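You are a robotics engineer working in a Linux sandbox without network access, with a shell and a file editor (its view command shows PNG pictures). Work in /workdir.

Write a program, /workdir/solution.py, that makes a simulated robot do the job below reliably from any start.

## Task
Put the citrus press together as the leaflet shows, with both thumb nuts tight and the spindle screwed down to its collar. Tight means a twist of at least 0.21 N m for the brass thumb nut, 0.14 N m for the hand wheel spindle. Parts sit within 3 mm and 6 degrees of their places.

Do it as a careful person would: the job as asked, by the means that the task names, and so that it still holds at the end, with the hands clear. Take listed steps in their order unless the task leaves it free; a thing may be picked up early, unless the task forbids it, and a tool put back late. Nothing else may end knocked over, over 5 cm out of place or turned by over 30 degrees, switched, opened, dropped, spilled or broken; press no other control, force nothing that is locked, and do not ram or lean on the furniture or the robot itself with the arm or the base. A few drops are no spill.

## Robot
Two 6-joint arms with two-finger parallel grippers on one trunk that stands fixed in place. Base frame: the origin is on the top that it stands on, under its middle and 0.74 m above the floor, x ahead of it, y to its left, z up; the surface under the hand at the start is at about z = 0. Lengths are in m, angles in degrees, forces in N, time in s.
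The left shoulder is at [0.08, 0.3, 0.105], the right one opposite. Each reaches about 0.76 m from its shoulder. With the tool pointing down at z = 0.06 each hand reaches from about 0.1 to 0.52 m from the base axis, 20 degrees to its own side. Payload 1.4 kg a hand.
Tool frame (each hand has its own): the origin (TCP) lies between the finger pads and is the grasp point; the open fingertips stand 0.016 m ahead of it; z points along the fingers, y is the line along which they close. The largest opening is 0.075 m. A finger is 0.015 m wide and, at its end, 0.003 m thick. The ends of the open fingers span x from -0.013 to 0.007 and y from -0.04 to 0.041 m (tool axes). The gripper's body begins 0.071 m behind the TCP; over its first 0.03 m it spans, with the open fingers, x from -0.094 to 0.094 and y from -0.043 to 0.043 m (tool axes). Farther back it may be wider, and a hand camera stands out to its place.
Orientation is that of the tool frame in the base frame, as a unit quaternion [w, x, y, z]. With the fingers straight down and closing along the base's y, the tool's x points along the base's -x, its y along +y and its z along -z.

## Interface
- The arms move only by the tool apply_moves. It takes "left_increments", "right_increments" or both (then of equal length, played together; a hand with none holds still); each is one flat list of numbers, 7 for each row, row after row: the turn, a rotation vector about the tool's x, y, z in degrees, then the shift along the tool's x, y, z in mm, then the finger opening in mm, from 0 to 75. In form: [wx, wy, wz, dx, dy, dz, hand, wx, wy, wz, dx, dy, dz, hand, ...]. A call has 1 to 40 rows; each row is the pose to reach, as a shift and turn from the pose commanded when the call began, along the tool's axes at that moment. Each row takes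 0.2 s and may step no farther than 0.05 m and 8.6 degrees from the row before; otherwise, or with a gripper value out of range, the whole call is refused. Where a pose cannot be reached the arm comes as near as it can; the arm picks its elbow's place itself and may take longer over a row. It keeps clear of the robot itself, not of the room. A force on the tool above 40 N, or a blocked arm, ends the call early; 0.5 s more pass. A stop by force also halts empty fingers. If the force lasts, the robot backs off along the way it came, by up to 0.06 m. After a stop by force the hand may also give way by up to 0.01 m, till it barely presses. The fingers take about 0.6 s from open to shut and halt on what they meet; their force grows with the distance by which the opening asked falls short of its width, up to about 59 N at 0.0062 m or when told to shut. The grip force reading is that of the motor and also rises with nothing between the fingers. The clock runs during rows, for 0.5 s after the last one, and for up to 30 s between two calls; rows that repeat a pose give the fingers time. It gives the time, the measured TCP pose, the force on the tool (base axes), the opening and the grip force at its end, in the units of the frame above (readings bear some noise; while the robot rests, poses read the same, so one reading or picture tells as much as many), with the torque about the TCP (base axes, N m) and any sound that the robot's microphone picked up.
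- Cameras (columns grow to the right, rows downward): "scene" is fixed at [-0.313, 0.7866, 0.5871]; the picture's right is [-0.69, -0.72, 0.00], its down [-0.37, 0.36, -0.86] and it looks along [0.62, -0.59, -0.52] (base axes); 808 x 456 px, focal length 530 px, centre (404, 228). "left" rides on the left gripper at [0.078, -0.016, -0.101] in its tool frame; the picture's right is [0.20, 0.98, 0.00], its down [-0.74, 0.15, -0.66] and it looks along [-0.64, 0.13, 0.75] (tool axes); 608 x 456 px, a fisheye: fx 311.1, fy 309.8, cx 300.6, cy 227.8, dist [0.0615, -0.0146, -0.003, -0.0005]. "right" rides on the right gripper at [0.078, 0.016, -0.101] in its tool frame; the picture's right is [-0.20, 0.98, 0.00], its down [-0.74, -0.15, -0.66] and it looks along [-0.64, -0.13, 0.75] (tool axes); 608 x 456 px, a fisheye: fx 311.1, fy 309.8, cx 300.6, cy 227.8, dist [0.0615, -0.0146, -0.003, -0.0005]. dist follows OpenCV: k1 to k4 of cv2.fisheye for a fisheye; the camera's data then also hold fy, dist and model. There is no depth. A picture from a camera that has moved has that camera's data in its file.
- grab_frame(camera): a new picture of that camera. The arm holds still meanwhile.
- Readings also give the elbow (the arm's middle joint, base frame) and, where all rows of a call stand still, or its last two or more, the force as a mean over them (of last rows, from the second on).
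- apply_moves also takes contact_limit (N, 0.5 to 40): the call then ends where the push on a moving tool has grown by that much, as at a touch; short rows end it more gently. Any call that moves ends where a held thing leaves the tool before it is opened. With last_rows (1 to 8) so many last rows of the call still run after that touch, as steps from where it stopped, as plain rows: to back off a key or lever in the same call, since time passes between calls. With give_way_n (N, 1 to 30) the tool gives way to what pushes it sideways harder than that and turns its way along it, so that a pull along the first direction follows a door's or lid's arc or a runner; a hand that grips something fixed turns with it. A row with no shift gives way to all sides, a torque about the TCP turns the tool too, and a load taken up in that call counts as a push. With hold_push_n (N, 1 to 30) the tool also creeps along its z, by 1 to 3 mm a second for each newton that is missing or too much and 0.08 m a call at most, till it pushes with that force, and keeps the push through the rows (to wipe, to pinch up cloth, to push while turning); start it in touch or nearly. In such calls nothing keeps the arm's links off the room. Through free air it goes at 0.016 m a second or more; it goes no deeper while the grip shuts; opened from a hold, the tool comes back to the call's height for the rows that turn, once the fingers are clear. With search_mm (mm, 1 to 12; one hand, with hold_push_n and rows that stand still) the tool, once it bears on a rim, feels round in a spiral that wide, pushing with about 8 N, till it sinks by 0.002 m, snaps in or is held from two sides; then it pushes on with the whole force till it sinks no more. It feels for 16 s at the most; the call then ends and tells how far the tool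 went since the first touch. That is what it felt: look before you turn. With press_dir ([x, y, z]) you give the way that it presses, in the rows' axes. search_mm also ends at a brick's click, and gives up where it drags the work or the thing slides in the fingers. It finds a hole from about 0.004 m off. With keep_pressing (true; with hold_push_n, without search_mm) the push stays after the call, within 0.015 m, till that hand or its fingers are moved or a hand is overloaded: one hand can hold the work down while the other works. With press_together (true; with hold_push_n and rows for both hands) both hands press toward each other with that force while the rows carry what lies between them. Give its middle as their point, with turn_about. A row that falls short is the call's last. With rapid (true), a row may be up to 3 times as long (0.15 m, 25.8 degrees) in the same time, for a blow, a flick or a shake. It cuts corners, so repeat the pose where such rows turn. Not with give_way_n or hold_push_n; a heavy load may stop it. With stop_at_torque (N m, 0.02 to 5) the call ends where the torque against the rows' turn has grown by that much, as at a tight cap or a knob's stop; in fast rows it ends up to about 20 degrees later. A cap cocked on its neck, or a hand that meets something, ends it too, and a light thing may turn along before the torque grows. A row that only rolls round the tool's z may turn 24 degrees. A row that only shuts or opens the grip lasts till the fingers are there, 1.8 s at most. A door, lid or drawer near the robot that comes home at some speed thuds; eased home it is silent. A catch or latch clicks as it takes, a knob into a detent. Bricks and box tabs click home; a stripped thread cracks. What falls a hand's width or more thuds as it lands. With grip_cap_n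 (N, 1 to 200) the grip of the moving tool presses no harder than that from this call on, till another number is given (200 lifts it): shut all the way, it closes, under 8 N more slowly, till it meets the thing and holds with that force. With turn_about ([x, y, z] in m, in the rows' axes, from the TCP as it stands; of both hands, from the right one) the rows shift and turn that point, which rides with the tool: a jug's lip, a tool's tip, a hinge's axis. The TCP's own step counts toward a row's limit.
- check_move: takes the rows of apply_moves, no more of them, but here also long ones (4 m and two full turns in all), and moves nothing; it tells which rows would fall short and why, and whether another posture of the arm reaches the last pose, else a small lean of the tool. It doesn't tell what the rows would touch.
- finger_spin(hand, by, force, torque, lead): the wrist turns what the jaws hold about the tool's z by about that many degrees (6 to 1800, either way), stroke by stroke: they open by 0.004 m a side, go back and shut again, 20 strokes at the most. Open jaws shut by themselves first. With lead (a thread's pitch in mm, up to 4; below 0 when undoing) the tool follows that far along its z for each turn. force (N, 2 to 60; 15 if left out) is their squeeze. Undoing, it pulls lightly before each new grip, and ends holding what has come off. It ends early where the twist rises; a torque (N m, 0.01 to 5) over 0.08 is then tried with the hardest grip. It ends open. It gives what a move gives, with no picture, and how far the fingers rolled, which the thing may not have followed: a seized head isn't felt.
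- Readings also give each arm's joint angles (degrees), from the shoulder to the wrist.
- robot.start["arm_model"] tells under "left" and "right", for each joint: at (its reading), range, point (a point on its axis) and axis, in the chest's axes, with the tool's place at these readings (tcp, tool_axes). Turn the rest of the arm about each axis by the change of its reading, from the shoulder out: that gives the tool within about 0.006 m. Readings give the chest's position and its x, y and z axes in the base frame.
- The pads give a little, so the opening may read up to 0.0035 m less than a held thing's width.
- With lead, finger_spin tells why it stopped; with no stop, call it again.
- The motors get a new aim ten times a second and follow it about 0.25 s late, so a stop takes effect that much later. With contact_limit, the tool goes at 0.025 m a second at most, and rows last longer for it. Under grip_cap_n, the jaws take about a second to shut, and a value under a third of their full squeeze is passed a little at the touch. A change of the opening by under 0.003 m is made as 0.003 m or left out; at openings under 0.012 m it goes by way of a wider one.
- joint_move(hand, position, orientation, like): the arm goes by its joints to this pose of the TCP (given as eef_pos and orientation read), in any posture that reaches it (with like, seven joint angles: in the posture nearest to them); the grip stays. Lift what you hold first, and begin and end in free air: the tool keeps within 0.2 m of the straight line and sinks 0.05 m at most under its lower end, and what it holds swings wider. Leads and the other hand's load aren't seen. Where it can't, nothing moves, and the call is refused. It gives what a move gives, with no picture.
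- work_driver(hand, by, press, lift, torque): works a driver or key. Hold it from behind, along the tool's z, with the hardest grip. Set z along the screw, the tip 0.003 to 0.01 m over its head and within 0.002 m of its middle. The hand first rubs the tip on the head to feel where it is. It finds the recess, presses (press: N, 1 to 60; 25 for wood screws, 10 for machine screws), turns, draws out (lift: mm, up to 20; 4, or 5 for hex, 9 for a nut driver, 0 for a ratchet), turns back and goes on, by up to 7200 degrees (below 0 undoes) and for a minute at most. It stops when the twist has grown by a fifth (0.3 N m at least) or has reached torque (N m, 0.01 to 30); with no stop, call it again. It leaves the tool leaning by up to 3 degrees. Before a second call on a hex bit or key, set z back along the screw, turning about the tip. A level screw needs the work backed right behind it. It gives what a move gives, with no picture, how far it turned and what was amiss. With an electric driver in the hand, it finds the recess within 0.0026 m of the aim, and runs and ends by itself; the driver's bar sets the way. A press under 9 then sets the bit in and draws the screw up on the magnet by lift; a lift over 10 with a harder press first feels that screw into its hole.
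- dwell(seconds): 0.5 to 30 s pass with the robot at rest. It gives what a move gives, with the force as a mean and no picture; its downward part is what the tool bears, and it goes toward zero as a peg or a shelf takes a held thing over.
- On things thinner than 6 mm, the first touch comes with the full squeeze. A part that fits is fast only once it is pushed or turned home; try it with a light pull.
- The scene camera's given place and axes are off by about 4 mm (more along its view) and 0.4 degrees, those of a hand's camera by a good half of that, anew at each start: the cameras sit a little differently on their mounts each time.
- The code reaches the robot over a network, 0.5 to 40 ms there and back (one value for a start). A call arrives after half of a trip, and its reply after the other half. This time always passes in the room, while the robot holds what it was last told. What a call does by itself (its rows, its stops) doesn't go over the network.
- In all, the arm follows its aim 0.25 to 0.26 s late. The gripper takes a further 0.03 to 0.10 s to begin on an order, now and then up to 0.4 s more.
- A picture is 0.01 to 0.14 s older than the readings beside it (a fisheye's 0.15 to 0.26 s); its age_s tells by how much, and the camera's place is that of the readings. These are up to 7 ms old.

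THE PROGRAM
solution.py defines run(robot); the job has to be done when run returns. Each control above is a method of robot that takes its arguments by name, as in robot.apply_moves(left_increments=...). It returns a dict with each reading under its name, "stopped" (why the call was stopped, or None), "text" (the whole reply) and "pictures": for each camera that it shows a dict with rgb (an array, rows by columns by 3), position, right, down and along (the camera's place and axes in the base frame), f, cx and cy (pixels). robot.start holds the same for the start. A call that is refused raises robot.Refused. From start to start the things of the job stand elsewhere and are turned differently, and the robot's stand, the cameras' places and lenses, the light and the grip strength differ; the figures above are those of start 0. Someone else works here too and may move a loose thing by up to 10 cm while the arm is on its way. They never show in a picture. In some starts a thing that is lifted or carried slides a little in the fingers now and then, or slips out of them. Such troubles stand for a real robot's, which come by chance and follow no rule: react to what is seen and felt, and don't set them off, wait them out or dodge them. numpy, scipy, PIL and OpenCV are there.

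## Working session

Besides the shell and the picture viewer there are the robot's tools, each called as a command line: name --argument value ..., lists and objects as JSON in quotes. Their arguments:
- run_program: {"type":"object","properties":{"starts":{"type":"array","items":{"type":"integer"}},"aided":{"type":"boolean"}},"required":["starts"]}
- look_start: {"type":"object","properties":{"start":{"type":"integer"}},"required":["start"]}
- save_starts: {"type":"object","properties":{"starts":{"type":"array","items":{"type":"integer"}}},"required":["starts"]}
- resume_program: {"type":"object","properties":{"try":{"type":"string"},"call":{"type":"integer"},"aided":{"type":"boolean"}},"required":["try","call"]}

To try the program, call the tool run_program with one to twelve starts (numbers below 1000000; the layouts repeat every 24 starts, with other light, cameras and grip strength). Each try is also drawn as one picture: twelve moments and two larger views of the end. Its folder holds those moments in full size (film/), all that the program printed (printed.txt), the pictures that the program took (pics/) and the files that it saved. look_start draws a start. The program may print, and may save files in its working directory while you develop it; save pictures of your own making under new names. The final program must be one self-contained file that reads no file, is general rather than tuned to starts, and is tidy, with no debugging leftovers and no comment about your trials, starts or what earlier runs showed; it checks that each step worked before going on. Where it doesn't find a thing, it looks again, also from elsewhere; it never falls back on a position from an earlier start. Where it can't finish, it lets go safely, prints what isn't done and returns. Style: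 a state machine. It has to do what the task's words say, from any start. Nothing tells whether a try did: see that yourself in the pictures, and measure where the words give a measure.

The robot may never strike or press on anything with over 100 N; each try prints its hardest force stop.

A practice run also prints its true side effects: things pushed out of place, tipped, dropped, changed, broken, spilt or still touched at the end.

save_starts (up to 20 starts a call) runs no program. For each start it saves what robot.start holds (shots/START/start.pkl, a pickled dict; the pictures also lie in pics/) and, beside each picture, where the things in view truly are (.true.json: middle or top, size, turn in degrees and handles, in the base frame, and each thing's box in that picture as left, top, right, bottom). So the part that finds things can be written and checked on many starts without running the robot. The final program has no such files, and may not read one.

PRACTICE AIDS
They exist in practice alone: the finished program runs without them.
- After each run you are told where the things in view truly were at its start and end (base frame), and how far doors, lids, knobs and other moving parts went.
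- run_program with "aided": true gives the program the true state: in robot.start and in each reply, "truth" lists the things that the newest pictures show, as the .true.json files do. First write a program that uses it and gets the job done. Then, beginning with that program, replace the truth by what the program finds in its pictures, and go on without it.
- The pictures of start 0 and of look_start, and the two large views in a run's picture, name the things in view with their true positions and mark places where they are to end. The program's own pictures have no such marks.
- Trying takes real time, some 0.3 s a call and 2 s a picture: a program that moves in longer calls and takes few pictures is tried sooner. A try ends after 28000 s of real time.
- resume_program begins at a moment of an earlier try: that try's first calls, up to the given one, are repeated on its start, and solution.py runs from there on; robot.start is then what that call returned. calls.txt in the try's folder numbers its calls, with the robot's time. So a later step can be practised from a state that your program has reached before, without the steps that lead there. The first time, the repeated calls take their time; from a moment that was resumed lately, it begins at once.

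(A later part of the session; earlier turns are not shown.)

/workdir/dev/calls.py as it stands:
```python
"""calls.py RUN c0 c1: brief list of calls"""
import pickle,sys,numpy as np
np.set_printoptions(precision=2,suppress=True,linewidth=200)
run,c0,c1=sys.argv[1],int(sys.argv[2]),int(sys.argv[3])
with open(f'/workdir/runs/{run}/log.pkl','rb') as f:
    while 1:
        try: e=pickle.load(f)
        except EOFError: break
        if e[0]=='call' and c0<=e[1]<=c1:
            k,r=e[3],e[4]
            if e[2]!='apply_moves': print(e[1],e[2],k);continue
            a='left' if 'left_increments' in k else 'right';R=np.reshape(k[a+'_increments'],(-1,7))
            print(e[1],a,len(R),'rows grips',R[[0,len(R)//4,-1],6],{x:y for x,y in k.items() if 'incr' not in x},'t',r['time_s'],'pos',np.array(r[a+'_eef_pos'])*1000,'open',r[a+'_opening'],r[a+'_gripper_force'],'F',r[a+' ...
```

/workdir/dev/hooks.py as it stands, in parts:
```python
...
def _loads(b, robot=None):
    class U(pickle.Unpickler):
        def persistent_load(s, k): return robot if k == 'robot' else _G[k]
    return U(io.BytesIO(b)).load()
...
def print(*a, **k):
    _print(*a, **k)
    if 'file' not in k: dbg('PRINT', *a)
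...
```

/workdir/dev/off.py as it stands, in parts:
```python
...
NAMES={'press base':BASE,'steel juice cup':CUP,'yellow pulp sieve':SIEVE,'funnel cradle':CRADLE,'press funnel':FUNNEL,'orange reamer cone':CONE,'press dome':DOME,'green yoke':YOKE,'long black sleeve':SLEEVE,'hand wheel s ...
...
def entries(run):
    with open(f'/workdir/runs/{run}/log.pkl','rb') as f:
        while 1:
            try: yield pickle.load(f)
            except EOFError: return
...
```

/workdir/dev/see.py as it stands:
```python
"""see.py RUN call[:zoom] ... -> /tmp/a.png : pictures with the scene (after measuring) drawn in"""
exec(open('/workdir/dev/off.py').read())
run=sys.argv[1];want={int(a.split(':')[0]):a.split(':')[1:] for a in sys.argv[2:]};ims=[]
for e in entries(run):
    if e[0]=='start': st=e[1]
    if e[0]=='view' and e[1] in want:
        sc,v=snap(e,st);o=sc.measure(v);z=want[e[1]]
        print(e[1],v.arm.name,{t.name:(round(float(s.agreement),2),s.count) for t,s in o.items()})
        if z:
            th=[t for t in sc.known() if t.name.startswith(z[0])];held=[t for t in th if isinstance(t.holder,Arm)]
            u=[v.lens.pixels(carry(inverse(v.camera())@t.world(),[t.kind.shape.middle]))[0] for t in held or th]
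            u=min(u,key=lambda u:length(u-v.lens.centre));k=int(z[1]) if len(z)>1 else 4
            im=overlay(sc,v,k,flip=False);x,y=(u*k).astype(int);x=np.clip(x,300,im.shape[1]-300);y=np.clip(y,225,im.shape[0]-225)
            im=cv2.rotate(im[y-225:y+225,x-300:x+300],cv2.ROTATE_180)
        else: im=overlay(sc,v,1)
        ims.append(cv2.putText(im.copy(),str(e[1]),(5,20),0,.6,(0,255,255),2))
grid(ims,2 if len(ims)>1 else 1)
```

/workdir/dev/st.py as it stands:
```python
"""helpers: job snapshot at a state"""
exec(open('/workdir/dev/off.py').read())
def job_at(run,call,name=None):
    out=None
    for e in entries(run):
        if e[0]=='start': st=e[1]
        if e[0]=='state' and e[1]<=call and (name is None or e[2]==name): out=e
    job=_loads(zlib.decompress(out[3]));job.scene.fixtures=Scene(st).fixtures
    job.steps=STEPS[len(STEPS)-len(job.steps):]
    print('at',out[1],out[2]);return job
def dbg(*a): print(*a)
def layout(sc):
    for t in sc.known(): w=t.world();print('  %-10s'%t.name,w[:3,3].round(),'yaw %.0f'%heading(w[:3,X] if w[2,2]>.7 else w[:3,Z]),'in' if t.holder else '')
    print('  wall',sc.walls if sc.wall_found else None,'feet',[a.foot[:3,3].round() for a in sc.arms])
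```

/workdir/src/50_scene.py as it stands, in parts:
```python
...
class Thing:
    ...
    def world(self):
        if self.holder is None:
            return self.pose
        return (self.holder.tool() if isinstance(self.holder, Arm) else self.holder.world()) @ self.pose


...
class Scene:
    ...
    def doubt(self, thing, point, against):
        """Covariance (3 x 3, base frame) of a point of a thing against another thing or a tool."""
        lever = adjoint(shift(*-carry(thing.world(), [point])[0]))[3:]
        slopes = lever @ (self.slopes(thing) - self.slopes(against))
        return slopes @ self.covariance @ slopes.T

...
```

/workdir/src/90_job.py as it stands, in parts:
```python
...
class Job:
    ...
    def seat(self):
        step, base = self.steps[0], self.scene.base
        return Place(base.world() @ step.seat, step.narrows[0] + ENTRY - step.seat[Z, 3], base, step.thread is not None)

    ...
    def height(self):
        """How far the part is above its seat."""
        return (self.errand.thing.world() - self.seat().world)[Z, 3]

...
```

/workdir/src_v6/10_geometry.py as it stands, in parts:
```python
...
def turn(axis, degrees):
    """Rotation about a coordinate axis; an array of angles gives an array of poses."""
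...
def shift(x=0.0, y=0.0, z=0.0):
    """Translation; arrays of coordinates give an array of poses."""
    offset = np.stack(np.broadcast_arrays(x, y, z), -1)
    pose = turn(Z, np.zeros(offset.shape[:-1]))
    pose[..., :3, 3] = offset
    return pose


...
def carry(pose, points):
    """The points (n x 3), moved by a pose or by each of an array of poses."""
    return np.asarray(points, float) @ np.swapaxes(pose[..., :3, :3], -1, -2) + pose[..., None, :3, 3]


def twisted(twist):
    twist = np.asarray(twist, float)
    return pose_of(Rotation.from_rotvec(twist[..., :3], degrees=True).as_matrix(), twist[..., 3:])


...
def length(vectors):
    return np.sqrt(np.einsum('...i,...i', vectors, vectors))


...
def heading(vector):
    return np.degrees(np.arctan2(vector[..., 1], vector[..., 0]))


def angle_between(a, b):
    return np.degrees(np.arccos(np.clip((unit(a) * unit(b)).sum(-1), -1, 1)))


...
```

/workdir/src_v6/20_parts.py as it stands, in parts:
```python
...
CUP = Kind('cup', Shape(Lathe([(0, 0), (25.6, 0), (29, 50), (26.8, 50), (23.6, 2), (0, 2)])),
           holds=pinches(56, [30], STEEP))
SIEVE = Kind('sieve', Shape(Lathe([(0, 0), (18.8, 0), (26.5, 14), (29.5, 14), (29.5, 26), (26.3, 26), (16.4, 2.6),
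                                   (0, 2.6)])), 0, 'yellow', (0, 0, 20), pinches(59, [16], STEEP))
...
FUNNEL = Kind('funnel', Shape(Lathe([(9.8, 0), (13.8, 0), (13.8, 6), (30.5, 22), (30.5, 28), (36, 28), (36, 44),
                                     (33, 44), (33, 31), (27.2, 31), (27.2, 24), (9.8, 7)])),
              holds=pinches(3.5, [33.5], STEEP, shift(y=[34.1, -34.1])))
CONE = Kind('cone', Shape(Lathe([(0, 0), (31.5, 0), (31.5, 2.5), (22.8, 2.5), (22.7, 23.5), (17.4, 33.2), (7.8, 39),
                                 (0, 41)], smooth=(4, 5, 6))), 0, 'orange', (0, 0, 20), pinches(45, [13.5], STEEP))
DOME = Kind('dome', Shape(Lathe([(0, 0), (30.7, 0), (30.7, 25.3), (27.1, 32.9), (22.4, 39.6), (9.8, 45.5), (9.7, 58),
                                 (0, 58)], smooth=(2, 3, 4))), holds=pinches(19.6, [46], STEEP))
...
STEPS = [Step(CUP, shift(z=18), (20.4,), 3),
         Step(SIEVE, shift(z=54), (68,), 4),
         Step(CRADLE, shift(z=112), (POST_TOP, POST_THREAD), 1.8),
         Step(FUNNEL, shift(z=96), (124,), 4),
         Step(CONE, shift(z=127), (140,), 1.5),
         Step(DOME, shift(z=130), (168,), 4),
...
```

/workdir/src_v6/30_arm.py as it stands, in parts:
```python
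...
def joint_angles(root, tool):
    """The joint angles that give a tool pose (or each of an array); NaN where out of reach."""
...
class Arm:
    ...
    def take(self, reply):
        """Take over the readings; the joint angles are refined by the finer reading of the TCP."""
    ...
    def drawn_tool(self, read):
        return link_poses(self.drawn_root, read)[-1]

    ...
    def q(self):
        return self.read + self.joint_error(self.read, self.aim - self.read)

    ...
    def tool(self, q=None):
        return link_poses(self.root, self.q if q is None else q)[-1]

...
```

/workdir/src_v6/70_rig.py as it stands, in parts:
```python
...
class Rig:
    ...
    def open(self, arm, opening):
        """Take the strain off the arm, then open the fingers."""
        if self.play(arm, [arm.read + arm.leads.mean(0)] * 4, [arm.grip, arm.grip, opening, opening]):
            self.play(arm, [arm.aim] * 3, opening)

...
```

```bash
cd /workdir && python3 dev/calls.py 017_start19 310 342 | cut -c1-260; cat > dev/hz.py <<'E'
"""hz.py RUN c0 c1: commanded vs reached joint readings at the end of each call"""
exec(open('/workdir/dev/st.py').read())
run,c0,c1=sys.argv[1],int(sys.argv[2]),int(sys.argv[3])
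job=job_at(run,c0);sc=job.scene
arms={a.name:a for a in sc.arms}
for e in entries(run):
    if e[0]=='call' and c0<e[1]<=c1 and e[2]=='apply_moves':
        k=e[3];n='left' if 'left_increments' in k else 'right';a=arms[n];R=np.reshape(k[n+'_increments'],(-1,7))
        T=a.drawn_tool(a.aim)@twisted(R[:,:6]);aims=joint_angles(a.drawn_root,T)
        a.take(e[4]);a.aim=a.read.copy() if e[4]['stopped'] else aims[-1]
        print(e[1],n,len(R),'aim z %.1f read z %.1f'%(T[-1,2,3],a.drawn_tool(a.read)[2,3]),'true z %.1f'%a.tool()[2,3],'aim-read',(a.aim-a.read).round(2),'F',a.force,'open %.1f'%a.opening,'leads',a.leads.mean(0).round(2))
E
python3 dev/hz.py 017_start19 316 342
```

```text
310 right 22 rows grips [0. 0. 0.] {} t 574.1 pos [461.3 -26.9 262.5] open 0.0262 60.0 F [-7.1, -4.4, -8.0]  []
311 right 3 rows grips [0. 0. 0.] {} t 575.3 pos [460.9 -26.9 262.5] open 0.0262 59.7 F [5.7, 2.3, 7.9]  []
312 right 18 rows grips [0. 0. 0.] {} t 579.5 pos [457.6 -24.1 262.3] open 0.0262 60.2 F [-9.3, -9.7, -10.8]  []
313 right 4 rows grips [ 0.  0. 37.] {} t 581.0 pos [458.4 -24.9 263.4] open 0.0372 0.1 F [-0.9, -0.8, -2.1]  []
314 right 8 rows grips [37. 37. 37.] {} t 583.2 pos [430.4 -33.9 293.5] open 0.0372 0.0 F [0.3, -0.4, 0.4]  []
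315 grab_frame {'camera': 'left'}
316 grab_frame {'camera': 'right'}
317 right 15 rows grips [37. 37. 37.] {} t 587.4 pos [ 216.2 -411.2  345.1] open 0.0372 0.0 F [0.7, 1.7, 2.0]  []
318 left 14 rows grips [37. 37. 37.] {} t 590.7 pos [449.8  -5.3 284.5] open 0.0365 0.1 F [-0.1, 1.9, -0.2]  []
319 left 7 rows grips [37. 37. 37.] {} t 592.7 pos [462.4 -25.5 268.5] open 0.0365 0.0 F [1.5, 0.0, 0.2]  []
320 grab_frame {'camera': 'left'}
321 left 10 rows grips [37. 49. 49.] {} t 595.8 pos [463.  -24.  256.7] open 0.0486 0.1 F [3.0, -3.4, 2.3]  []
322 left 18 rows grips [49.  0.  0.] {'grip_cap_n': 12.5} t 601.1 pos [461.5 -24.3 265.2] open 0.0 24.2 F [0.1, -0.1, -1.0] stopped in row 13 (left hand): the held thing left the tool; the comma []
323 left 4 rows grips [ 0.  0. 37.] {} t 602.7 pos [461.7 -24.7 263.2] open 0.037 0.2 F [2.1, -0.2, 1.4]  []
324 left 5 rows grips [37. 37. 37.] {} t 604.2 pos [463.5 -28.8 292.2] open 0.037 0.2 F [2.3, -0.9, 1.5]  []
325 left 18 rows grips [37. 37. 37.] {} t 608.4 pos [222.5 403.2 347.8] open 0.037 0.0 F [0.7, -0.5, 2.5]  []
326 right 17 rows grips [37. 37. 37.] {} t 612.4 pos [445.6 -35.5 297.2] open 0.0372 0.0 F [-2.5, -1.9, -1.4]  []
327 right 7 rows grips [37. 37. 37.] {} t 614.4 pos [464.9 -25.4 276. ] open 0.0372 0.0 F [-5.4, -2.2, -4.7]  []
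328 grab_frame {'camera': 'right'}
329 right 10 rows grips [37. 49. 49.] {} t 617.5 pos [465.5 -26.5 264.5] open 0.0491 0.1 F [-10.4, -4.2, -9.4]  []
330 right 16 rows grips [49.  0.  0.] {'grip_cap_n': 12.5} t 624.2 pos [460.3 -24.  269.9] open 0.0 33.4 F [-4.4, -4.1, -4.2]  []
331 right 4 rows grips [ 0.  0. 37.] {} t 625.8 pos [462.3 -22.8 275.6] open 0.037 0.0 F [1.0, 1.7, 1.9]  []
332 right 8 rows grips [37. 37. 37.] {} t 627.9 pos [447.6 -32.7 295.5] open 0.037 0.0 F [5.0, 4.9, 6.2]  []
333 right 15 rows grips [37. 37. 37.] {} t 631.5 pos [ 215.8 -410.3  345. ] open 0.037 0.1 F [2.5, 3.3, 3.5]  []
334 left 16 rows grips [37. 37. 37.] {} t 635.3 pos [456.3 -18.7 285.6] open 0.037 0.1 F [-3.8, 4.8, -4.1]  []
335 left 6 rows grips [37. 37. 37.] {} t 637.0 pos [460.5 -21.6 262.6] open 0.037 0.0 F [3.4, -2.4, 2.2]  []
336 grab_frame {'camera': 'left'}
337 left 10 rows grips [37. 49. 49.] {} t 640.2 pos [459.1 -20.  253.2] open 0.0491 0.0 F [1.2, -1.3, 3.2]  []
338 left 16 rows grips [49.  0.  0.] {'grip_cap_n': 12.5} t 645.6 pos [460.1 -12.8 258.1] open 0.0275 13.6 F [-6.6, -0.4, -0.3]  []
339 left 16 rows grips [ 0. 49. 49.] {} t 649.6 pos [458.3 -20.8 248.7] open 0.0495 0.1 F [-2.4, 2.2, -3.0]  []
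340 left 16 rows grips [49.  0.  0.] {'grip_cap_n': 12.5} t 654.7 pos [460.  -13.3 253.8] open 0.0271 9.1 F [-12.5, 1.4, -1.8]  []
341 left 16 rows grips [ 0. 49. 49.] {} t 658.6 pos [459.1 -21.4 246.5] open 0.0491 0.0 F [0.3, 0.3, -1.2]  []
342 left 16 rows grips [49.  0.  0.] {'grip_cap_n': 8.0} t 663.8 pos [460.2 -13.  253.5] open 0.0268 11.0 F [7.1, 0.6, 3.2]  []
at 316 take_up
317 right 15 aim z 346.1 read z 345.1 true z 341.8 aim-read [-1.45 -0.16 -0.   -0.16  1.58 -1.17] F [0.7 1.7 2. ] open 37.2 leads [ 0.06 -0.38 -0.24 -0.33  0.11 -0.02]
318 left 14 aim z 283.4 read z 284.5 true z 289.2 aim-read [-0.2   0.62 -0.34 -0.48  0.47 -0.26] F [-0.1  1.9 -0.2] open 36.5 leads [ 0.01 -0.33 -0.28 -0.92 -0.15 -0.16]
319 left 7 aim z 270.1 read z 268.5 true z 272.7 aim-read [-0.03 -0.17  0.03 -0.05  0.24  0.08] F [1.5 0.  0.2] open 36.5 leads [ 0.01 -0.33 -0.28 -0.92 -0.15 -0.16]
321 left 10 aim z 256.8 read z 256.7 true z 261.0 aim-read [-0.15 -0.08  0.06  0.13  0.16 -0.01] F [ 3.  -3.4  2.3] open 48.6 leads [ 0.01 -0.33 -0.28 -0.92 -0.15 -0.16]
322 left 18 aim z 251.0 read z 265.2 true z 265.5 aim-read [0. 0. 0. 0. 0. 0.] F [ 0.1 -0.1 -1. ] open 0.0 leads [ 0.01 -0.33 -0.28 -0.92 -0.15 -0.16]
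323 left 4 aim z 268.6 read z 263.2 true z 263.2 aim-read [ 0.01 -0.15 -0.51 -0.18 -0.14  0.16] F [ 2.1 -0.2  1.4] open 37.0 leads [ 0.01 -0.33 -0.28 -0.92 -0.15 -0.16]
324 left 5 aim z 294.9 read z 292.2 true z 292.5 aim-read [-0.13 -0.31  0.44 -1.02 -0.26 -0.08] F [ 2.3 -0.9  1.5] open 37.0 leads [ 0.01 -0.33 -0.28 -0.92 -0.15 -0.16]
325 left 18 aim z 338.5 read z 347.8 true z 351.2 aim-read [ 0.28 -0.99  2.33 -0.46 -0.28 -0.68] F [ 0.7 -0.5  2.5] open 37.0 leads [ 0.01 -0.33 -0.28 -0.92 -0.15 -0.16]
326 right 17 aim z 290.2 read z 297.2 true z 295.8 aim-read [ 0.61 -0.31  2.03 -0.52  0.3  -0.78] F [-2.5 -1.9 -1.4] open 37.2 leads [ 0.06 -0.38 -0.24 -0.33  0.11 -0.02]
327 right 7 aim z 276.6 read z 276.0 true z 274.1 aim-read [ 0.29 -2.5   4.39 -1.82 -0.43 -0.34] F [-5.4 -2.2 -4.7] open 37.2 leads [ 0.06 -0.38 -0.24 -0.33  0.11 -0.02]
329 right 10 aim z 266.4 read z 264.5 true z 262.4 aim-read [ 0.41 -0.83  0.8  -0.02 -0.45 -0.36] F [-10.4  -4.2  -9.4] open 49.1 leads [ 0.06 -0.38 -0.24 -0.33  0.11 -0.02]
330 right 16 aim z 257.9 read z 269.9 true z 267.8 aim-read [ 0.35 -0.66  3.13 -0.04 -0.04 -0.44] F [-4.4 -4.1 -4.2] open 0.0 leads [ 0.06 -0.38 -0.24 -0.33  0.11 -0.02]
331 right 4 aim z 275.5 read z 275.6 true z 272.8 aim-read [ 0.33 -1.59  2.77 -1.11 -0.3  -0.24] F [1.  1.7 1.9] open 37.0 leads [ 0.06 -0.38 -0.24 -0.33  0.11 -0.02]
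332 right 8 aim z 300.0 read z 295.5 true z 292.7 aim-read [ 0.45 -2.42  3.57 -2.01 -0.44 -0.37] F [5.  4.9 6.2] open 37.0 leads [ 0.06 -0.38 -0.24 -0.33  0.11 -0.02]
333 right 15 aim z 345.2 read z 345.0 true z 341.5 aim-read [-2.39 -0.75  0.72 -0.73  2.54 -1.81] F [2.5 3.3 3.5] open 37.0 leads [ 0.06 -0.38 -0.24 -0.33  0.11 -0.02]
334 left 16 aim z 290.3 read z 285.6 true z 289.3 aim-read [ 0.    0.28 -0.06 -1.87 -0.27 -0.07] F [-3.8  4.8 -4.1] open 37.0 leads [ 0.01 -0.33 -0.28 -0.92 -0.15 -0.16]
335 left 6 aim z 266.3 read z 262.6 true z 266.1 aim-read [-0.07 -0.52  0.67 -1.27 -0.27 -0.09] F [ 3.4 -2.4  2.2] open 37.0 leads [ 0.01 -0.33 -0.28 -0.92 -0.15 -0.16]
337 left 10 aim z 254.0 read z 253.2 true z 256.9 aim-read [-0.13 -0.08  0.62 -1.43 -0.16  0.05] F [ 1.2 -1.3  3.2] open 49.1 leads [ 0.01 -0.33 -0.28 -0.92 -0.15 -0.16]
338 left 16 aim z 248.8 read z 258.1 true z 255.8 aim-read [-0.2   1.72 -1.6   1.66  0.78  0.43] F [-6.6 -0.4 -0.3] open 27.5 leads [ 0.01 -0.33 -0.28 -0.92 -0.15 -0.16]
339 left 16 aim z 252.1 read z 248.7 true z 252.3 aim-read [-0.08  0.06 -0.   -1.09 -0.03 -0.13] F [-2.4  2.2 -3. ] open 49.5 leads [ 0.01 -0.33 -0.28 -0.92 -0.15 -0.16]
340 left 16 aim z 248.2 read z 253.8 true z 251.2 aim-read [-0.02  1.2  -1.05  0.69  0.17  0.45] F [-12.5   1.4  -1.8] open 27.1 leads [ 0.01 -0.33 -0.28 -0.92 -0.15 -0.16]
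341 left 16 aim z 252.1 read z 246.5 true z 250.0 aim-read [-0.07 -0.09 -0.18 -0.96 -0.07  0.01] F [ 0.3  0.3 -1.2] open 49.1 leads [ 0.01 -0.33 -0.28 -0.92 -0.15 -0.16]
342 left 16 aim z 257.5 read z 253.5 true z 250.4 aim-read [-0.09  0.66 -1.6   0.08 -0.54  0.48] F [7.1 0.6 3.2] open 26.8 leads [ 0.01 -0.33 -0.28 -0.92 -0.15 -0.16]
```

```bash
cd /workdir && cat > dev/hz.py <<'E'
"""hz.py RUN c0 c1: tool pose against the errand's part after each call, with the calibration of the following state"""
exec(open('/workdir/dev/st.py').read())
run,c0,c1=sys.argv[1],int(sys.argv[2]),int(sys.argv[3])
E=[e for e in entries(run) if e[0]=='start' or c0-30<=e[1]<=c1]
st=E[0][1];job=None
for e in E[1:]:
    if e[0]=='state':
        job=_loads(zlib.decompress(e[3]));job.scene.fixtures=Scene(st).fixtures;job.steps=STEPS[len(STEPS)-len(job.steps):]
        er=job.errand
        if e[1]>=c0 and er and er.arm:
            a=er.arm;want=er.thing.world() if er.arm.load else shift(z=job.height())@job.seat().world
            print(e[1],e[2],a.name,'h %.1f'%job.height(),'tool-want',(a.tool()-want@er.turned@er.hold.tool)[:3,3].round(1),'aim-read',(a.aim-a.read).round(2),'leads',a.leads.mean(0).round(2),'sd',np.sqrt(np.diag(job.scene.doubt(er.thing,(0,0,10),a))).round(2),'q',a.q.round(), 'tool z %.1f'%a.tool()[2,3],'base z %.1f'%job.scene.base.world()[2,3])
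E
python3 dev/hz.py 017_start19 316 342;python3 dev/hz.py 017_start22 326 470; python3 dev/see.py 017_start19 320:nut:3 328:nut:3 336:nut:3 348:nut:3
```

```text
316 choose right h 7.7 tool-want [-30.2  -5.6  33.9] aim-read [ 0.09 -0.33  0.29 -0.4   0.15  0.06] leads [ 0.06 -0.38 -0.24 -0.33  0.11 -0.02] sd [0.46 0.19 0.27] q [ 43.  33.  27.  84. -27.  33.] tool z 291.1 base z 0.6
321 screw left h 7.4 tool-want [ 2.5 -0.7  5.3] aim-read [-0.15 -0.08  0.06  0.13  0.16 -0.01] leads [-0.07 -0.19 -0.06 -0.56  0.07 -0.04] sd [0.51 0.41 0.6 ] q [-47.  21.  67.  39.  34. -24.] tool z 259.9 base z 0.6
322 recover left h 7.4 tool-want [ 6.3 -4.6 10.1] aim-read [0. 0. 0. 0. 0. 0.] leads [-0.07 -0.19 -0.06 -0.56  0.07 -0.04] sd [0.76 0.7  0.7 ] q [-28.  23.  64.  40. -39.  27.] tool z 264.7 base z 0.6
329 screw right h 7.5 tool-want [3.9 0.4 4.4] aim-read [ 0.41 -0.83  0.8  -0.02 -0.45 -0.36] leads [ 0.26 -0.67  0.12 -0.33 -0.23 -0.24] sd [0.49 0.46 0.64] q [ 28.  33.  37.  73.  28. -31.] tool z 261.3 base z 0.6
330 recover right h 7.5 tool-want [0.  4.2 9.6] aim-read [ 0.35 -0.66  3.13 -0.04 -0.04 -0.44] leads [ 0.26 -0.67  0.12 -0.33 -0.23 -0.24] sd [0.61 0.81 0.67] q [ 41.  33.  35.  74. -26.  32.] tool z 266.6 base z 0.6
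337 screw left h 7.1 tool-want [-0.5  1.7  3.3] aim-read [-0.13 -0.08  0.62 -1.43 -0.16  0.05] leads [-0.1  -0.24  0.43 -1.1  -0.15 -0.01] sd [0.46 0.36 0.63] q [-41.   8.  91.  13.  12.  -5.] tool z 255.9 base z 0.6
326 choose left h 7.6 tool-want [  7.3 -13.   34.5] aim-read [-0.08 -0.36  0.45 -0.43  0.11 -0.34] leads [-0.08 -0.42  0.22 -0.31  0.2  -0.21] sd [0.27 0.38 0.32] q [-18.  -2.  71.  89. -32.  50.] tool z 291.7 base z 0.3
331 screw left h 7.8 tool-want [0.1 0.8 0.8] aim-read [-0.04  0.07 -0.03  0.11  0.06 -0.54] leads [-0.03 -0.16  0.13 -0.11  0.13 -0.35] sd [0.45 0.38 0.4 ] q [-41.  -7.  83.  85.  33. -57.] tool z 258.3 base z 0.3
386 tighten left h 0.6 tool-want [ 0.4 -0.2 -0.7] aim-read [-0.01 -0.15 -0.02 -0.04  0.13 -0.37] leads [ 0.03 -0.1  -0.03 -0.07  0.07 -0.31] sd [0.31 0.22 0.22] q [-41.  -7.  85.  83.  32. -57.] tool z 249.7 base z 0.3
397 check left h 0.6 tool-want [10.5  5.8 24.9] aim-read [-0.21  0.17 -0.36  0.16 -0.19 -0.17] leads [-0.13  0.06 -0.18  0.09  0.08 -0.32] sd [0.63 0.69 0.48] q [-39.  -3.  75.  89.  32. -56.] tool z 275.2 base z 0.3
398 choose left h 0.1 tool-want [154.1   3.5  25.1] aim-read [-0.21  0.17 -0.36  0.16 -0.19 -0.17] leads [-0.13  0.06 -0.18  0.09  0.08 -0.32] sd [0.42 0.31 0.33] q [-39.  -3.  75.  89.  32. -56.] tool z 274.9 base z 0.3
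398 reach right h -228.3 tool-want [  33.1 -583.9  325.6] aim-read [-0.04 -0.04  0.17  0.16  0.61 -0.15] leads [-0.08  0.09 -0.34  0.13  0.01  0.05] sd [1.58 1.52 1.38] q [-35. -40.  92.  69.  -1.   0.] tool z 346.4 base z 0.3
409 grasp right h -228.3 tool-want [ 256.5 -394.1    0.1] aim-read [ 0.5  -0.01 -0.19  0.18  0.17  0.41] leads [ 0.51 -0.09 -0.09  0.12  0.24  0.43] sd [0.75 0.54 0.5 ] q [ 19.   9. 130.   4. -23.  26.] tool z 20.9 base z 0.3
411 deliver right h -159.4 tool-want [ 0.1 -0.  -0.1] aim-read [ 0.64 -0.53  0.02 -0.28  0.2   0.52] leads [ 0.56 -0.27 -0.04 -0.05  0.24  0.47] sd [0.98 0.49 1.  ] q [ 19.   2. 119.  22. -22.  26.] tool z 89.7 base z 0.3
414 line_up right h 13.6 tool-want [-0.7 -6.3 -0.4] aim-read [ 0.39 -0.48 -0.96  0.47  0.41  0.24] leads [ 0.49 -0.36 -0.22  0.13  0.31  0.37] sd [0.22 0.76 0.31] q [ 69.  36.  31.  76.  25. -27.] tool z 262.3 base z 0.3
425 lower right h 15.5 tool-want [-0.7 -6.  -0.5] aim-read [ 0.61 -0.22 -1.43 -0.1   0.16  0.28] leads [ 0.38 -0.25 -0.72 -0.27  0.18  0.29] sd [0.21 0.66 0.3 ] q [ 68.  33.  36.  73.  26. -27.] tool z 264.1 base z 0.3
426 start_thread right h 8.3 tool-want [-0.7 -6.  -0.5] aim-read [ 0.31 -0.67  0.48 -1.48  0.51  0.4 ] leads [ 0.38 -0.25 -0.72 -0.27  0.18  0.29] sd [0.21 0.66 0.3 ] q [ 69.  31.  43.  69.  25. -27.] tool z 256.9 base z 0.3
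428 release right h 9.2 tool-want [-5.5 -2.4 -0.5] aim-read [ 0.45  0.97 -0.14  1.72  0.13  0.66] leads [ 0.38 -0.25 -0.72 -0.27  0.18  0.29] sd [0.52 0.45 0.3 ] q [ 81.  29.  44.  68. -23.  28.] tool z 257.8 base z 0.3
430 check right h 9.2 tool-want [-16.1 -13.6  36.2] aim-read [ 0.44  0.96 -1.92  1.04 -0.01  0.11] leads [ 0.4  -0.07 -0.9  -0.09  0.1   0.22] sd [1.11 1.   1.03] q [ 82.  32.  30.  79. -23.  30.] tool z 294.5 base z 0.3
431 choose right h 8.1 tool-want [-17.3 -13.4  36.1] aim-read [ 0.44  0.96 -1.92  1.04 -0.01  0.11] leads [ 0.4  -0.07 -0.9  -0.09  0.1   0.22] sd [0.62 0.52 0.42] q [ 82.  32.  30.  79. -23.  30.] tool z 293.3 base z 0.3
435 screw right h 7.2 tool-want [ 2.  -0.3  0.1] aim-read [ 0.58 -0.12 -0.93  0.2   0.16  0.21] leads [ 0.5  -0.2  -0.81 -0.09  0.2   0.32] sd [0.45 0.45 0.58] q [ 59.  31.  54.  63.  65. -55.] tool z 252.5 base z 0.3
438 recover right h 6.8 tool-want [-7.1  7.4 12.7] aim-read [0.51 1.33 0.11 2.74 1.14 0.23] leads [ 0.47 -0.06 -0.63 -0.27  0.3   0.45] sd [0.81 0.64 0.74] q [ 91.  33.  47.  68. -64.  60.] tool z 264.7 base z 0.3
444 screw right h 6.4 tool-want [-21.3  10.6   7.3] aim-read [-2.32  0.11 -0.76  2.39  0.38 -0.57] leads [ 0.11  0.07 -0.79  0.09  0.42  0.09] sd [0.44 0.46 0.53] q [ 65.  11.  87.  21.  46. -22.] tool z 258.9 base z 0.3
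445 recover right h 6.4 tool-want [-23.9  12.9   4.5] aim-read [0. 0. 0. 0. 0. 0.] leads [ 0.11  0.07 -0.79  0.09  0.42  0.09] sd [0.78 0.62 0.74] q [ 93.  27.  60.  54. -60.  50.] tool z 256.1 base z 0.3
451 screw right h 6.5 tool-want [-39.6 -12.2   3.2] aim-read [ -3.24   0.2    4.33 -11.72  -1.85   2.48] leads [-0.25  0.02 -0.43 -0.27  0.06  0.45] sd [0.44 0.5  0.68] q [73.  3. 93. 24. 21. -9.] tool z 254.9 base z 0.3
452 recover right h 6.5 tool-want [-24.1  12.5  -6.9] aim-read [-0.95  1.28 -0.53  1.33 -5.29 -0.64] leads [-0.25  0.02 -0.43 -0.27  0.06  0.45] sd [0.79 0.62 0.75] q [ 92.  33.  48.  69. -57.  60.] tool z 244.8 base z 0.3
459 screw right h 6.8 tool-want [1.3 0.  0.7] aim-read [-0.24  0.44 -0.58  0.57  0.6   0.31] leads [-0.28  0.27 -0.39  0.07  0.39  0.29] sd [0.39 0.55 0.63] q [ 69.  29.  45.  67.  24. -27.] tool z 256.7 base z 0.3
462 recover right h 6.6 tool-want [-3.9  9.6  7.4] aim-read [-0.4   0.97  0.34  3.44  0.95  0.1 ] leads [-0.28  0.37 -0.21  0.22  0.57  0.29] sd [0.82 0.67 0.73] q [ 81.  30.  42.  67. -24.  29.] tool z 263.1 base z 0.3
468 recover left h 6.6 tool-want [-5.  -5.4 15. ] aim-read [ 3.68 -0.77  0.35 -0.71 -1.54  1.5 ] leads [ 0.05 -0.12 -0.   -0.09 -0.1  -0.14] sd [0.42 0.41 0.32] q [-81. -34.  97.  89.  35. -47.] tool z 270.7 base z 0.3
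320 left {'leaflet': (0.63, 115), 'yoke': (0.53, 193), 'nut': (0.73, 107), 'sleeve': (0.94, 16)}
328 right {'leaflet': (0.43, 208), 'yoke': (0.58, 245), 'nut': (0.66, 107), 'sleeve': (0.9, 44)}
336 left {'leaflet': (0.55, 81), 'yoke': (0.43, 240), 'nut': (0.58, 114), 'sleeve': (0.95, 36)}
348 left {'leaflet': (0.56, 89), 'yoke': (0.58, 147), 'nut': (0.54, 121), 'sleeve': (0.9, 65)}
```

```bash
cd /workdir && for s in 12 13 15 16 17 19 20 21 22 23; do echo == $s; awk '/reach (cup|funnel|dome)/{p=1; print} /reach (sieve|cradle|cone|sleeve)/{p=0} p&&/sink 0|sits|miss/' runs/017_start$s/dbg.txt | cut -c1-150; done; ls runs/017_start20; cat runs/017_start20/printed.txt
```

```text
== 12
[48 111s] reach cup left tilt 20 w 56  cpu 19
[59 146s]   miss 3.03 sd [0.15 0.21 0.38]
[62 148s]   miss 1.19 sd [0.14 0.2  0.36]
[66 153s]   sink 0 radius 0 -> 0.84 [-0.71 -0.01]
[69 156s]   sits rise 0.6 aside 1.1 tilt 0.4 [([366, 197, 43], -25.0, 0)]
[69 156s]   sits rise 0.6 aside 1.1 tilt 0.4 [([366, 197, 43], -25.0, 0)]
[117 244s] reach funnel left tilt 30 w 3.5  cpu 26
[130 270s]   miss 1.31 sd [0.4  0.15 0.23]
[136 280s]   sink 0 radius 0 -> 1.08 [0.88 0.18]
[139 284s]   sits rise 0.3 aside 0.6 tilt 0.1 [([367, 197, 118], 175.0, 0), ([368, 198, 118], -115.0, 0)]
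[139 284s]   sits rise 0.3 aside 0.6 tilt 0.1 [([367, 197, 118], 175.0, 0), ([368, 198, 118], -115.0, 0)]
[162 324s] reach dome left tilt 40 w 19.6  cpu 32
[177 354s]   miss 4.91 sd [0.44 0.15 0.26]
[181 358s]   miss 1.39 sd [0.42 0.12 0.22]
[186 366s]   sink 0 radius 0 -> 0.08 [-0.29  0.35]
[189 370s]   sits rise -0.5 aside 0.4 tilt 0.8 [([366, 198, 159], 89.0, 0)]
[189 370s]   sits rise -0.5 aside 0.4 tilt 0.8 [([366, 198, 159], 89.0, 0)]
== 13
[49 112s] reach cup left tilt 20 w 56  cpu 19
[62 152s]   miss 1.03 sd [0.23 0.16 0.4 ]
[66 157s]   sink 0 radius 0 -> 0.56 [ 1.24 -0.57]
[69 160s]   sits rise 0.7 aside 1.8 tilt 0.4 [([271, 121, 43], -98.0, 0)]
[69 160s]   sits rise 0.7 aside 1.8 tilt 0.4 [([271, 121, 43], -98.0, 0)]
[130 279s] reach funnel left tilt 20 w 3.5  cpu 31
[144 310s]   miss 2.63 sd [0.14 0.41 0.29]
[146 311s]   miss 1.67 sd [0.12 0.4  0.28]
[152 320s]   sink 0 radius 0 -> 0.59 [0.94 0.  ]
[155 324s]   sits rise 0.0 aside 1.0 tilt 0.3 [([269, 121, 118], 90.0, 0), ([271, 122, 118], 159.0, 0)]
[155 324s]   sits rise 0.0 aside 1.0 tilt 0.3 [([269, 121, 118], 90.0, 0), ([271, 122, 118], 159.0, 0)]
[179 377s] reach dome right tilt 40 w 19.6  cpu 37
[192 403s]   miss 2.29 sd [0.35 0.28 0.25]
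[196 408s]   miss 0.13 sd [0.34 0.28 0.24]
[201 416s]   sink 0 radius 0 -> 0.33 [-0.7   0.56]
[204 419s]   sits rise -0.1 aside 0.8 tilt 1.4 [([268, 121, 159], -116.0, 0)]
[204 419s]   sits rise -0.1 aside 0.8 tilt 1.4 [([268, 121, 159], -116.0, 0)]
== 15
[48 106s] reach cup left tilt 40 w 56  cpu 19
[59 136s]   miss 4.35 sd [0.38 0.13 0.17]
[63 139s]   miss 1.49 sd [0.36 0.12 0.15]
[66 143s]   sink 0 radius 0 -> 0.03 [-0.64  0.37]
[69 147s]   sits rise -0.6 aside 1.2 tilt 1.1 [([410, 135, 43], -60.0, 0)]
[69 147s]   sits rise -0.6 aside 1.2 tilt 1.1 [([410, 135, 43], -60.0, 0)]
[119 233s] reach funnel left tilt 30 w 3.5  cpu 29
[132 258s]   miss 4.29 sd [0.28 0.3  0.25]
[134 260s]   miss 1.14 sd [0.25 0.29 0.21]
[138 267s]   sink 0 radius 0 -> 1.29 [ 1.08 -0.51]
[141 270s]   sits rise 0.5 aside 1.1 tilt 0.4 [([411, 133, 118], 79.0, 0), ([412, 134, 118], -36.0, 0)]
[141 270s]   sits rise 0.5 aside 1.1 tilt 0.4 [([411, 133, 118], 79.0, 0), ([412, 134, 118], -36.0, 0)]
[167 310s] reach dome left tilt 30 w 19.6  cpu 35
[179 339s]   miss 2.66 sd [0.32 0.25 0.33]
[182 341s]   miss 1.0 sd [0.31 0.24 0.31]
[186 349s]   sink 0 radius 0 -> 0.49 [ 1.22 -0.65]
[189 353s]   sits rise 0.6 aside 2.4 tilt 1.4 [([412, 133, 159], -140.0, 0)]
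[189 353s]   sits rise 0.6 aside 2.4 tilt 1.4 [([412, 133, 159], -140.0, 0)]
== 16
[62 166s] reach cup left tilt 40 w 56  cpu 27
[80 204s]   miss 2.22 sd [0.15 0.41 0.16]
[86 210s]   miss 1.4 sd [0.13 0.39 0.15]
[91 216s]   sink 0 radius 0 -> 0.91 [-0.6 -0.3]
[94 220s]   sits rise -0.6 aside 0.6 tilt 0.3 [([371, 21, 43], 160.0, 0)]
[94 220s]   sits rise -0.6 aside 0.6 tilt 0.3 [([371, 21, 43], 160.0, 0)]
[160 327s] reach funnel right tilt 30 w 3.5  cpu 38
[174 355s]   miss 2.84 sd [0.39 0.14 0.24]
[177 358s]   miss 1.95 sd [0.36 0.13 0.21]
[185 369s]   sink 0 radius 0 -> -0.42 [-0.87 -0.05]
[188 373s]   sits rise 0.3 aside 0.9 tilt 0.3 [([372, 21, 118], -174.0, 0), ([372, 20, 118], -51.0, 0)]
[188 373s]   sits rise 0.3 aside 0.9 tilt 0.3 [([372, 21, 118], -174.0, 0), ([372, 20, 118], -51.0, 0)]
[206 405s] reach dome left tilt 40 w 19.6  cpu 44
[220 434s]   miss 2.21 sd [0.35 0.31 0.24]
[222 436s]   miss 1.37 sd [0.33 0.3  0.23]
[230 451s]   sink 0 radius 0 -> 1.84 [-1.12 -0.01]
[233 454s]   sits rise -0.8 aside 1.0 tilt 1.0 [([370, 21, 159], -60.0, 0)]
[233 454s]   sits rise -0.8 aside 1.0 tilt 1.0 [([370, 21, 159], -60.0, 0)]
== 17
[47 104s] reach cup left tilt 40 w 56  cpu 23
[59 140s]   miss 2.58 sd [0.34 0.27 0.16]
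[62 143s]   miss 0.88 sd [0.32 0.26 0.15]
[65 146s]   sink 0 radius 0 -> -0.11 [0.9  0.82]
[68 150s]   sits rise -0.1 aside 0.4 tilt 0.8 [([471, 178, 43], -32.0, 0)]
[68 150s]   sits rise -0.1 aside 0.4 tilt 0.8 [([471, 178, 43], -32.0, 0)]
[117 237s] reach funnel left tilt 30 w 3.5  cpu 33
[131 264s]   miss 1.88 sd [0.32 0.34 0.25]
[138 274s]   sink 0 radius 0 -> -0.33 [0.52 0.06]
[141 278s]   sits rise 0.0 aside 1.2 tilt 0.2 [([471, 177, 118], -58.0, 0), ([470, 177, 118], -10.0, 0)]
[141 278s]   sits rise 0.0 aside 1.2 tilt 0.2 [([471, 177, 118], -58.0, 0), ([470, 177, 118], -10.0, 0)]
[167 321s] reach dome left tilt 40 w 19.6  cpu 40
[178 347s]   miss 2.96 sd [0.44 0.17 0.26]
[183 352s]   miss 0.49 sd [0.44 0.17 0.23]
[188 360s]   sink 0 radius 0 -> -0.03 [ 0.06 -1.81]
[191 364s]   sits rise -0.3 aside 1.2 tilt 1.2 [([470, 177, 159], 21.0, 0)]
[191 364s]   sits rise -0.3 aside 1.2 tilt 1.2 [([470, 177, 159], 21.0, 0)]
== 19
[48 102s] reach cup right tilt 20 w 56  cpu 20
[59 138s]   miss 2.5 sd [0.16 0.22 0.4 ]
[61 140s]   miss 1.47 sd [0.14 0.2  0.37]
[65 144s]   sink 0 radius 0 -> 0.23 [ 0.2  -1.32]
[68 148s]   sits rise 0.5 aside 0.4 tilt 0.6 [([392, -46, 43], 4.0, 0)]
[68 148s]   sits rise 0.5 aside 0.4 tilt 0.6 [([392, -46, 43], 4.0, 0)]
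[127 243s] reach funnel right tilt 30 w 3.5  cpu 29
[141 272s]   miss 2.69 sd [0.42 0.14 0.25]
[143 273s]   miss 1.08 sd [0.39 0.13 0.22]
[147 280s]   sink 0 radius 0 -> -0.37 [ 0.5  -0.12]
[150 284s]   sits rise -0.3 aside 0.5 tilt 0.2 [([392, -46, 118], -164.0, 0), ([393, -45, 118], -20.0, 0)]
[150 284s]   sits rise -0.3 aside 0.5 tilt 0.2 [([392, -46, 118], -164.0, 0), ([393, -45, 118], -20.0, 0)]
[177 333s] reach dome right tilt 30 w 19.6  cpu 36
[190 358s]   miss 2.48 sd [0.31 0.32 0.33]
[192 361s]   miss 1.07 sd [0.29 0.3  0.33]
[196 367s]   sink 0 radius 0 -> 0.15 [1.87 0.58]
[199 371s]   sits rise 0.3 aside 1.4 tilt 1.4 [([393, -45, 159], -1.0, 0)]
[199 371s]   sits rise 0.3 aside 1.4 tilt 1.4 [([393, -45, 159], -1.0, 0)]
== 20
[48 114s] reach cup left tilt 40 w 56  cpu 21
[61 150s]   miss 3.94 sd [0.39 0.13 0.16]
[64 154s]   miss 0.32 sd [0.37 0.12 0.14]
[68 158s]   sink 0 radius 0 -> 0.49 [-0.09  0.33]
[71 163s]   sits rise 0.1 aside 0.5 tilt 0.1 [([314, 271, 43], 88.0, 0)]
[71 163s]   sits rise 0.1 aside 0.5 tilt 0.1 [([314, 271, 43], 88.0, 0)]
[146 312s] reach funnel left tilt 30 w 3.5  cpu 32
[161 343s]   miss 4.02 sd [0.34 0.22 0.24]
[163 345s]   miss 1.07 sd [0.31 0.21 0.21]
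[170 355s]   sink 0 radius 0 -> 0.24 [-0.62  0.05]
[173 358s]   sits rise 0.4 aside 1.3 tilt 0.3 [([315, 271, 118], -89.0, 0), ([314, 270, 118], 166.0, 0)]
[173 358s]   sits rise 0.4 aside 1.3 tilt 0.3 [([315, 271, 118], -89.0, 0), ([314, 270, 118], 166.0, 0)]
[203 412s] reach dome left tilt 40 w 19.6  cpu 39
[218 442s]   miss 3.71 sd [0.39 0.2  0.23]
[221 445s]   miss 2.22 sd [0.39 0.19 0.21]
[227 454s]   sink 0 radius 0 -> 0.5 [-1.51 -0.19]
[230 457s]   sits rise -0.3 aside 1.3 tilt 1.3 [([312, 272, 159], -19.0, 0)]
[230 457s]   sits rise -0.3 aside 1.3 tilt 1.3 [([312, 272, 159], -19.0, 0)]
== 21
[48 108s] reach cup left tilt 40 w 56  cpu 20
[88 191s] reach cup left tilt 40 w 56  cpu 23
[106 227s]   miss 6.24 sd [0.38 0.13 0.15]
[111 232s]   miss 0.97 sd [0.36 0.12 0.14]
[115 237s]   sink 0 radius 0 -> 0.56 [2.24 1.01]
[118 242s]   sits rise -0.1 aside 1.4 tilt 1.2 [([283, 63, 43], 4.0, 0)]
[118 242s]   sits rise -0.1 aside 1.4 tilt 1.2 [([283, 63, 43], 4.0, 0)]
[174 346s] reach funnel right tilt 30 w 3.5  cpu 35
[186 372s]   miss 2.67 sd [0.32 0.27 0.26]
[188 374s]   miss 1.15 sd [0.28 0.25 0.22]
[196 385s]   sink 0 radius 0 -> 1.45 [-0.51  0.06]
[199 388s]   sits rise 0.4 aside 0.4 tilt 0.3 [([282, 64, 118], -87.0, 0), ([282, 65, 118], -91.0, 0)]
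[199 388s]   sits rise 0.4 aside 0.4 tilt 0.3 [([282, 64, 118], -87.0, 0), ([282, 65, 118], -91.0, 0)]
[225 432s] reach dome right tilt 40 w 19.6  cpu 41
[238 462s]   miss 5.29 sd [0.35 0.26 0.23]
[242 466s]   miss 0.92 sd [0.34 0.25 0.23]
[246 473s]   sink 0 radius 0 -> 0.06 [1.58 0.56]
[249 477s]   sits rise 0.4 aside 0.9 tilt 1.3 [([283, 65, 159], 11.0, 0)]
[249 477s]   sits rise 0.4 aside 0.9 tilt 1.3 [([283, 65, 159], 11.0, 0)]
== 22
[48 111s] reach cup left tilt 20 w 56  cpu 20
[61 149s]   miss 5.57 sd [0.16 0.22 0.4 ]
[65 154s]   miss 0.93 sd [0.15 0.21 0.38]
[69 158s]   sink 0 radius 0 -> 1.22 [-1.51 -0.04]
[72 162s]   sits rise 0.9 aside 1.0 tilt 0.3 [([236, 174, 43], -140.0, 0)]
[72 162s]   sits rise 0.9 aside 1.0 tilt 0.3 [([236, 174, 43], -140.0, 0)]
[116 243s] reach funnel left tilt 30 w 3.5  cpu 29
[129 269s]   miss 3.42 sd [0.33 0.23 0.23]
[132 272s]   miss 0.93 sd [0.32 0.22 0.21]
[140 283s]   sink 0 radius 0 -> 0.91 [0.66 0.41]
[143 286s]   sits rise 0.5 aside 1.1 tilt 0.2 [([238, 174, 118], -180.0, 0), ([238, 174, 118], 152.0, 0)]
[143 286s]   sits rise 0.5 aside 1.1 tilt 0.2 [([238, 174, 118], -180.0, 0), ([238, 174, 118], 152.0, 0)]
[176 343s] reach dome right tilt 40 w 19.6  cpu 34
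[189 369s]   miss 3.64 sd [0.24 0.39 0.25]
[194 374s]   miss 0.63 sd [0.24 0.39 0.24]
[200 384s]   sink 0 radius 0 -> -0.7 [-1.72  0.07]
[203 387s]   sits rise -0.7 aside 1.6 tilt 1.8 [([235, 173, 159], -81.0, 0)]
[203 387s]   sits rise -0.7 aside 1.6 tilt 1.8 [([235, 173, 159], -81.0, 0)]
== 23
[49 115s] reach cup left tilt 20 w 56  cpu 20
[61 149s]   miss 2.12 sd [0.17 0.2  0.39]
[63 150s]   miss 1.17 sd [0.15 0.19 0.36]
[71 160s]   sink 0 radius 0 -> 1.0 [0.76 0.64]
[74 163s]   sits rise 0.8 aside 1.1 tilt 0.3 [([318, 192, 43], -46.0, 0)]
[74 163s]   sits rise 0.8 aside 1.1 tilt 0.3 [([318, 192, 43], -46.0, 0)]
[124 254s] reach funnel left tilt 20 w 3.5  cpu 30
[137 280s]   miss 1.2 sd [0.4  0.13 0.29]
[141 286s]   sink 0 radius 0 -> 0.36 [-0.62 -0.38]
[144 289s]   sits rise 0.4 aside 0.5 tilt 0.3 [([318, 192, 118], -169.0, 0), ([317, 191, 118], 118.0, 0)]
[144 289s]   sits rise 0.4 aside 0.5 tilt 0.3 [([318, 192, 118], -169.0, 0), ([317, 191, 118], 118.0, 0)]
[169 330s] reach dome left tilt 40 w 19.6  cpu 36
[182 355s]   miss 4.15 sd [0.35 0.27 0.24]
[186 360s]   miss 1.64 sd [0.34 0.25 0.24]
[192 369s]   sink 0 radius 0 -> 0.35 [-0.41  0.95]
[195 372s]   sits rise 0.3 aside 0.3 tilt 1.5 [([316, 192, 159], -48.0, 0)]
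[195 372s]   sits rise 0.3 aside 0.3 tilt 1.5 [([316, 192, 159], -48.0, 0)]
calls.txt
dbg.txt
film
film.png
log.pkl
pics
printed.txt
solution.py
deliver: the left hand finds no way there for the yoke
deliver: the left hand finds no way there for the yoke
deliver: the left hand finds no way there for the yoke
deliver: the left hand finds no way there for the yoke
deliver: the left hand finds no way there for the yoke
deliver: the left hand finds no way there for the yoke
deliver: the left hand finds no way there for the yoke
deliver: the left hand finds no way there for the yoke
Not done: yoke, nut, nut, spindle
time 664 cpu 66 left ['yoke', 'nut']
```

```bash
cd /workdir && cat > dev/cent.py <<'E'
"""cent.py runs...: true offset of centred parts against the base, along/across the hand's heading"""
exec(open('/workdir/dev/off.py').read())
out={}
for run in sys.argv[1:]:
    base=None;pend=None
    for e in entries(run):
        if e[0]=='start': st=e[1]
        if e[0]=='state' and e[2]=='release':
            job=_loads(zlib.decompress(e[3]));er=job.errand
            if er.spot is None and er.thing.kind in (CUP,FUNNEL,DOME,SIEVE,CONE):
                T=er.arm.tool();h=turn(Z,heading(T[:3,X]*1.0 if abs(T[2,2])>.99 else T[:3,Z]))[:2,:2]
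                est=(carry(er.thing.world(),[er.thing.kind.shape.middle])[0]-job.scene.base.world()[:3,3])[:2]
                pend=(er.thing.kind,h,est,angle_between(T[:3,Z],-np.eye(3)[2]),angle_between(er.thing.world()[:3,Z],np.eye(3)[2]))
        if e[0]=='view':
            for t in e[3] or []:
                if t['name']=='press base': base=np.array(t['centre'][:2])*1000
            if pend:
                for t in e[3] or []:
                    if NAMES.get(t['name']) is pend[0] and base is not None and length(np.array(t['centre'][:2])*1000-base)<8:
                        tr=np.array(t['centre'][:2])*1000-base
                        out.setdefault(pend[0].name,[]).append(np.r_[tr@pend[1],pend[2]@pend[1],pend[3:]]);pend=None;break
for k,v in out.items():
    v=np.array(v);print(k,len(v),'true mean',v[:,:2].mean(0),'sd',v[:,:2].std(0),'est mean',v[:,2:4].mean(0),'sd',v[:,2:4].std(0),'diff sd',(v[:,:2]-v[:,2:4]).std(0),'max',length(v[:,:2]).max().round(1))
    if k=='dome': print(v)
E
python3 dev/cent.py $(cd runs; ls -d 017_*)
```

```text
cup 11 true mean [-0.01 -0.09] sd [0.81 0.83] est mean [0.06 0.  ] sd [0.98 0.67] diff sd [0.62 0.72] max 1.4
sieve 11 true mean [ 0.45 -0.68] sd [0.74 0.49] est mean [ 0.14 -0.12] sd [0.36 0.56] diff sd [0.93 0.49] max 2.2
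funnel 11 true mean [0.49 0.05] sd [0.46 0.85] est mean [-0.03  0.22] sd [0.58 0.41] diff sd [0.31 0.63] max 2.0
cone 11 true mean [-0.52 -0.17] sd [1.52 0.69] est mean [-0.19  0.27] sd [1.33 0.69] diff sd [0.97 0.9 ] max 4.1
dome 11 true mean [-0.59  0.21] sd [1.43 0.96] est mean [ 0.02 -0.03] sd [1.01 0.89] diff sd [0.73 0.6 ] max 3.2
[[-1.   -0.09 -0.12  0.21 40.4   0.47]
 [-2.13  0.69 -0.24  0.76 39.28  0.27]
 [ 2.16  0.56  1.22  0.34 28.27  0.1 ]
 [-1.37 -1.45 -1.01 -0.74 41.66  0.4 ]
 [-0.15 -0.99 -0.37 -1.7  41.79  0.21]
 [-0.23  0.97  0.81  0.24 41.73  0.35]
 [ 0.59 -0.81  1.36 -1.1  28.22  0.41]
 [-2.64  1.74 -1.58  0.29 38.47  0.2 ]
 [ 1.41  0.12  1.55 -0.65 38.96  0.06]
 [-1.69  1.46 -0.49  1.65 39.22  0.15]
 [-1.41  0.12 -0.93  0.38 40.01  0.05]]
```

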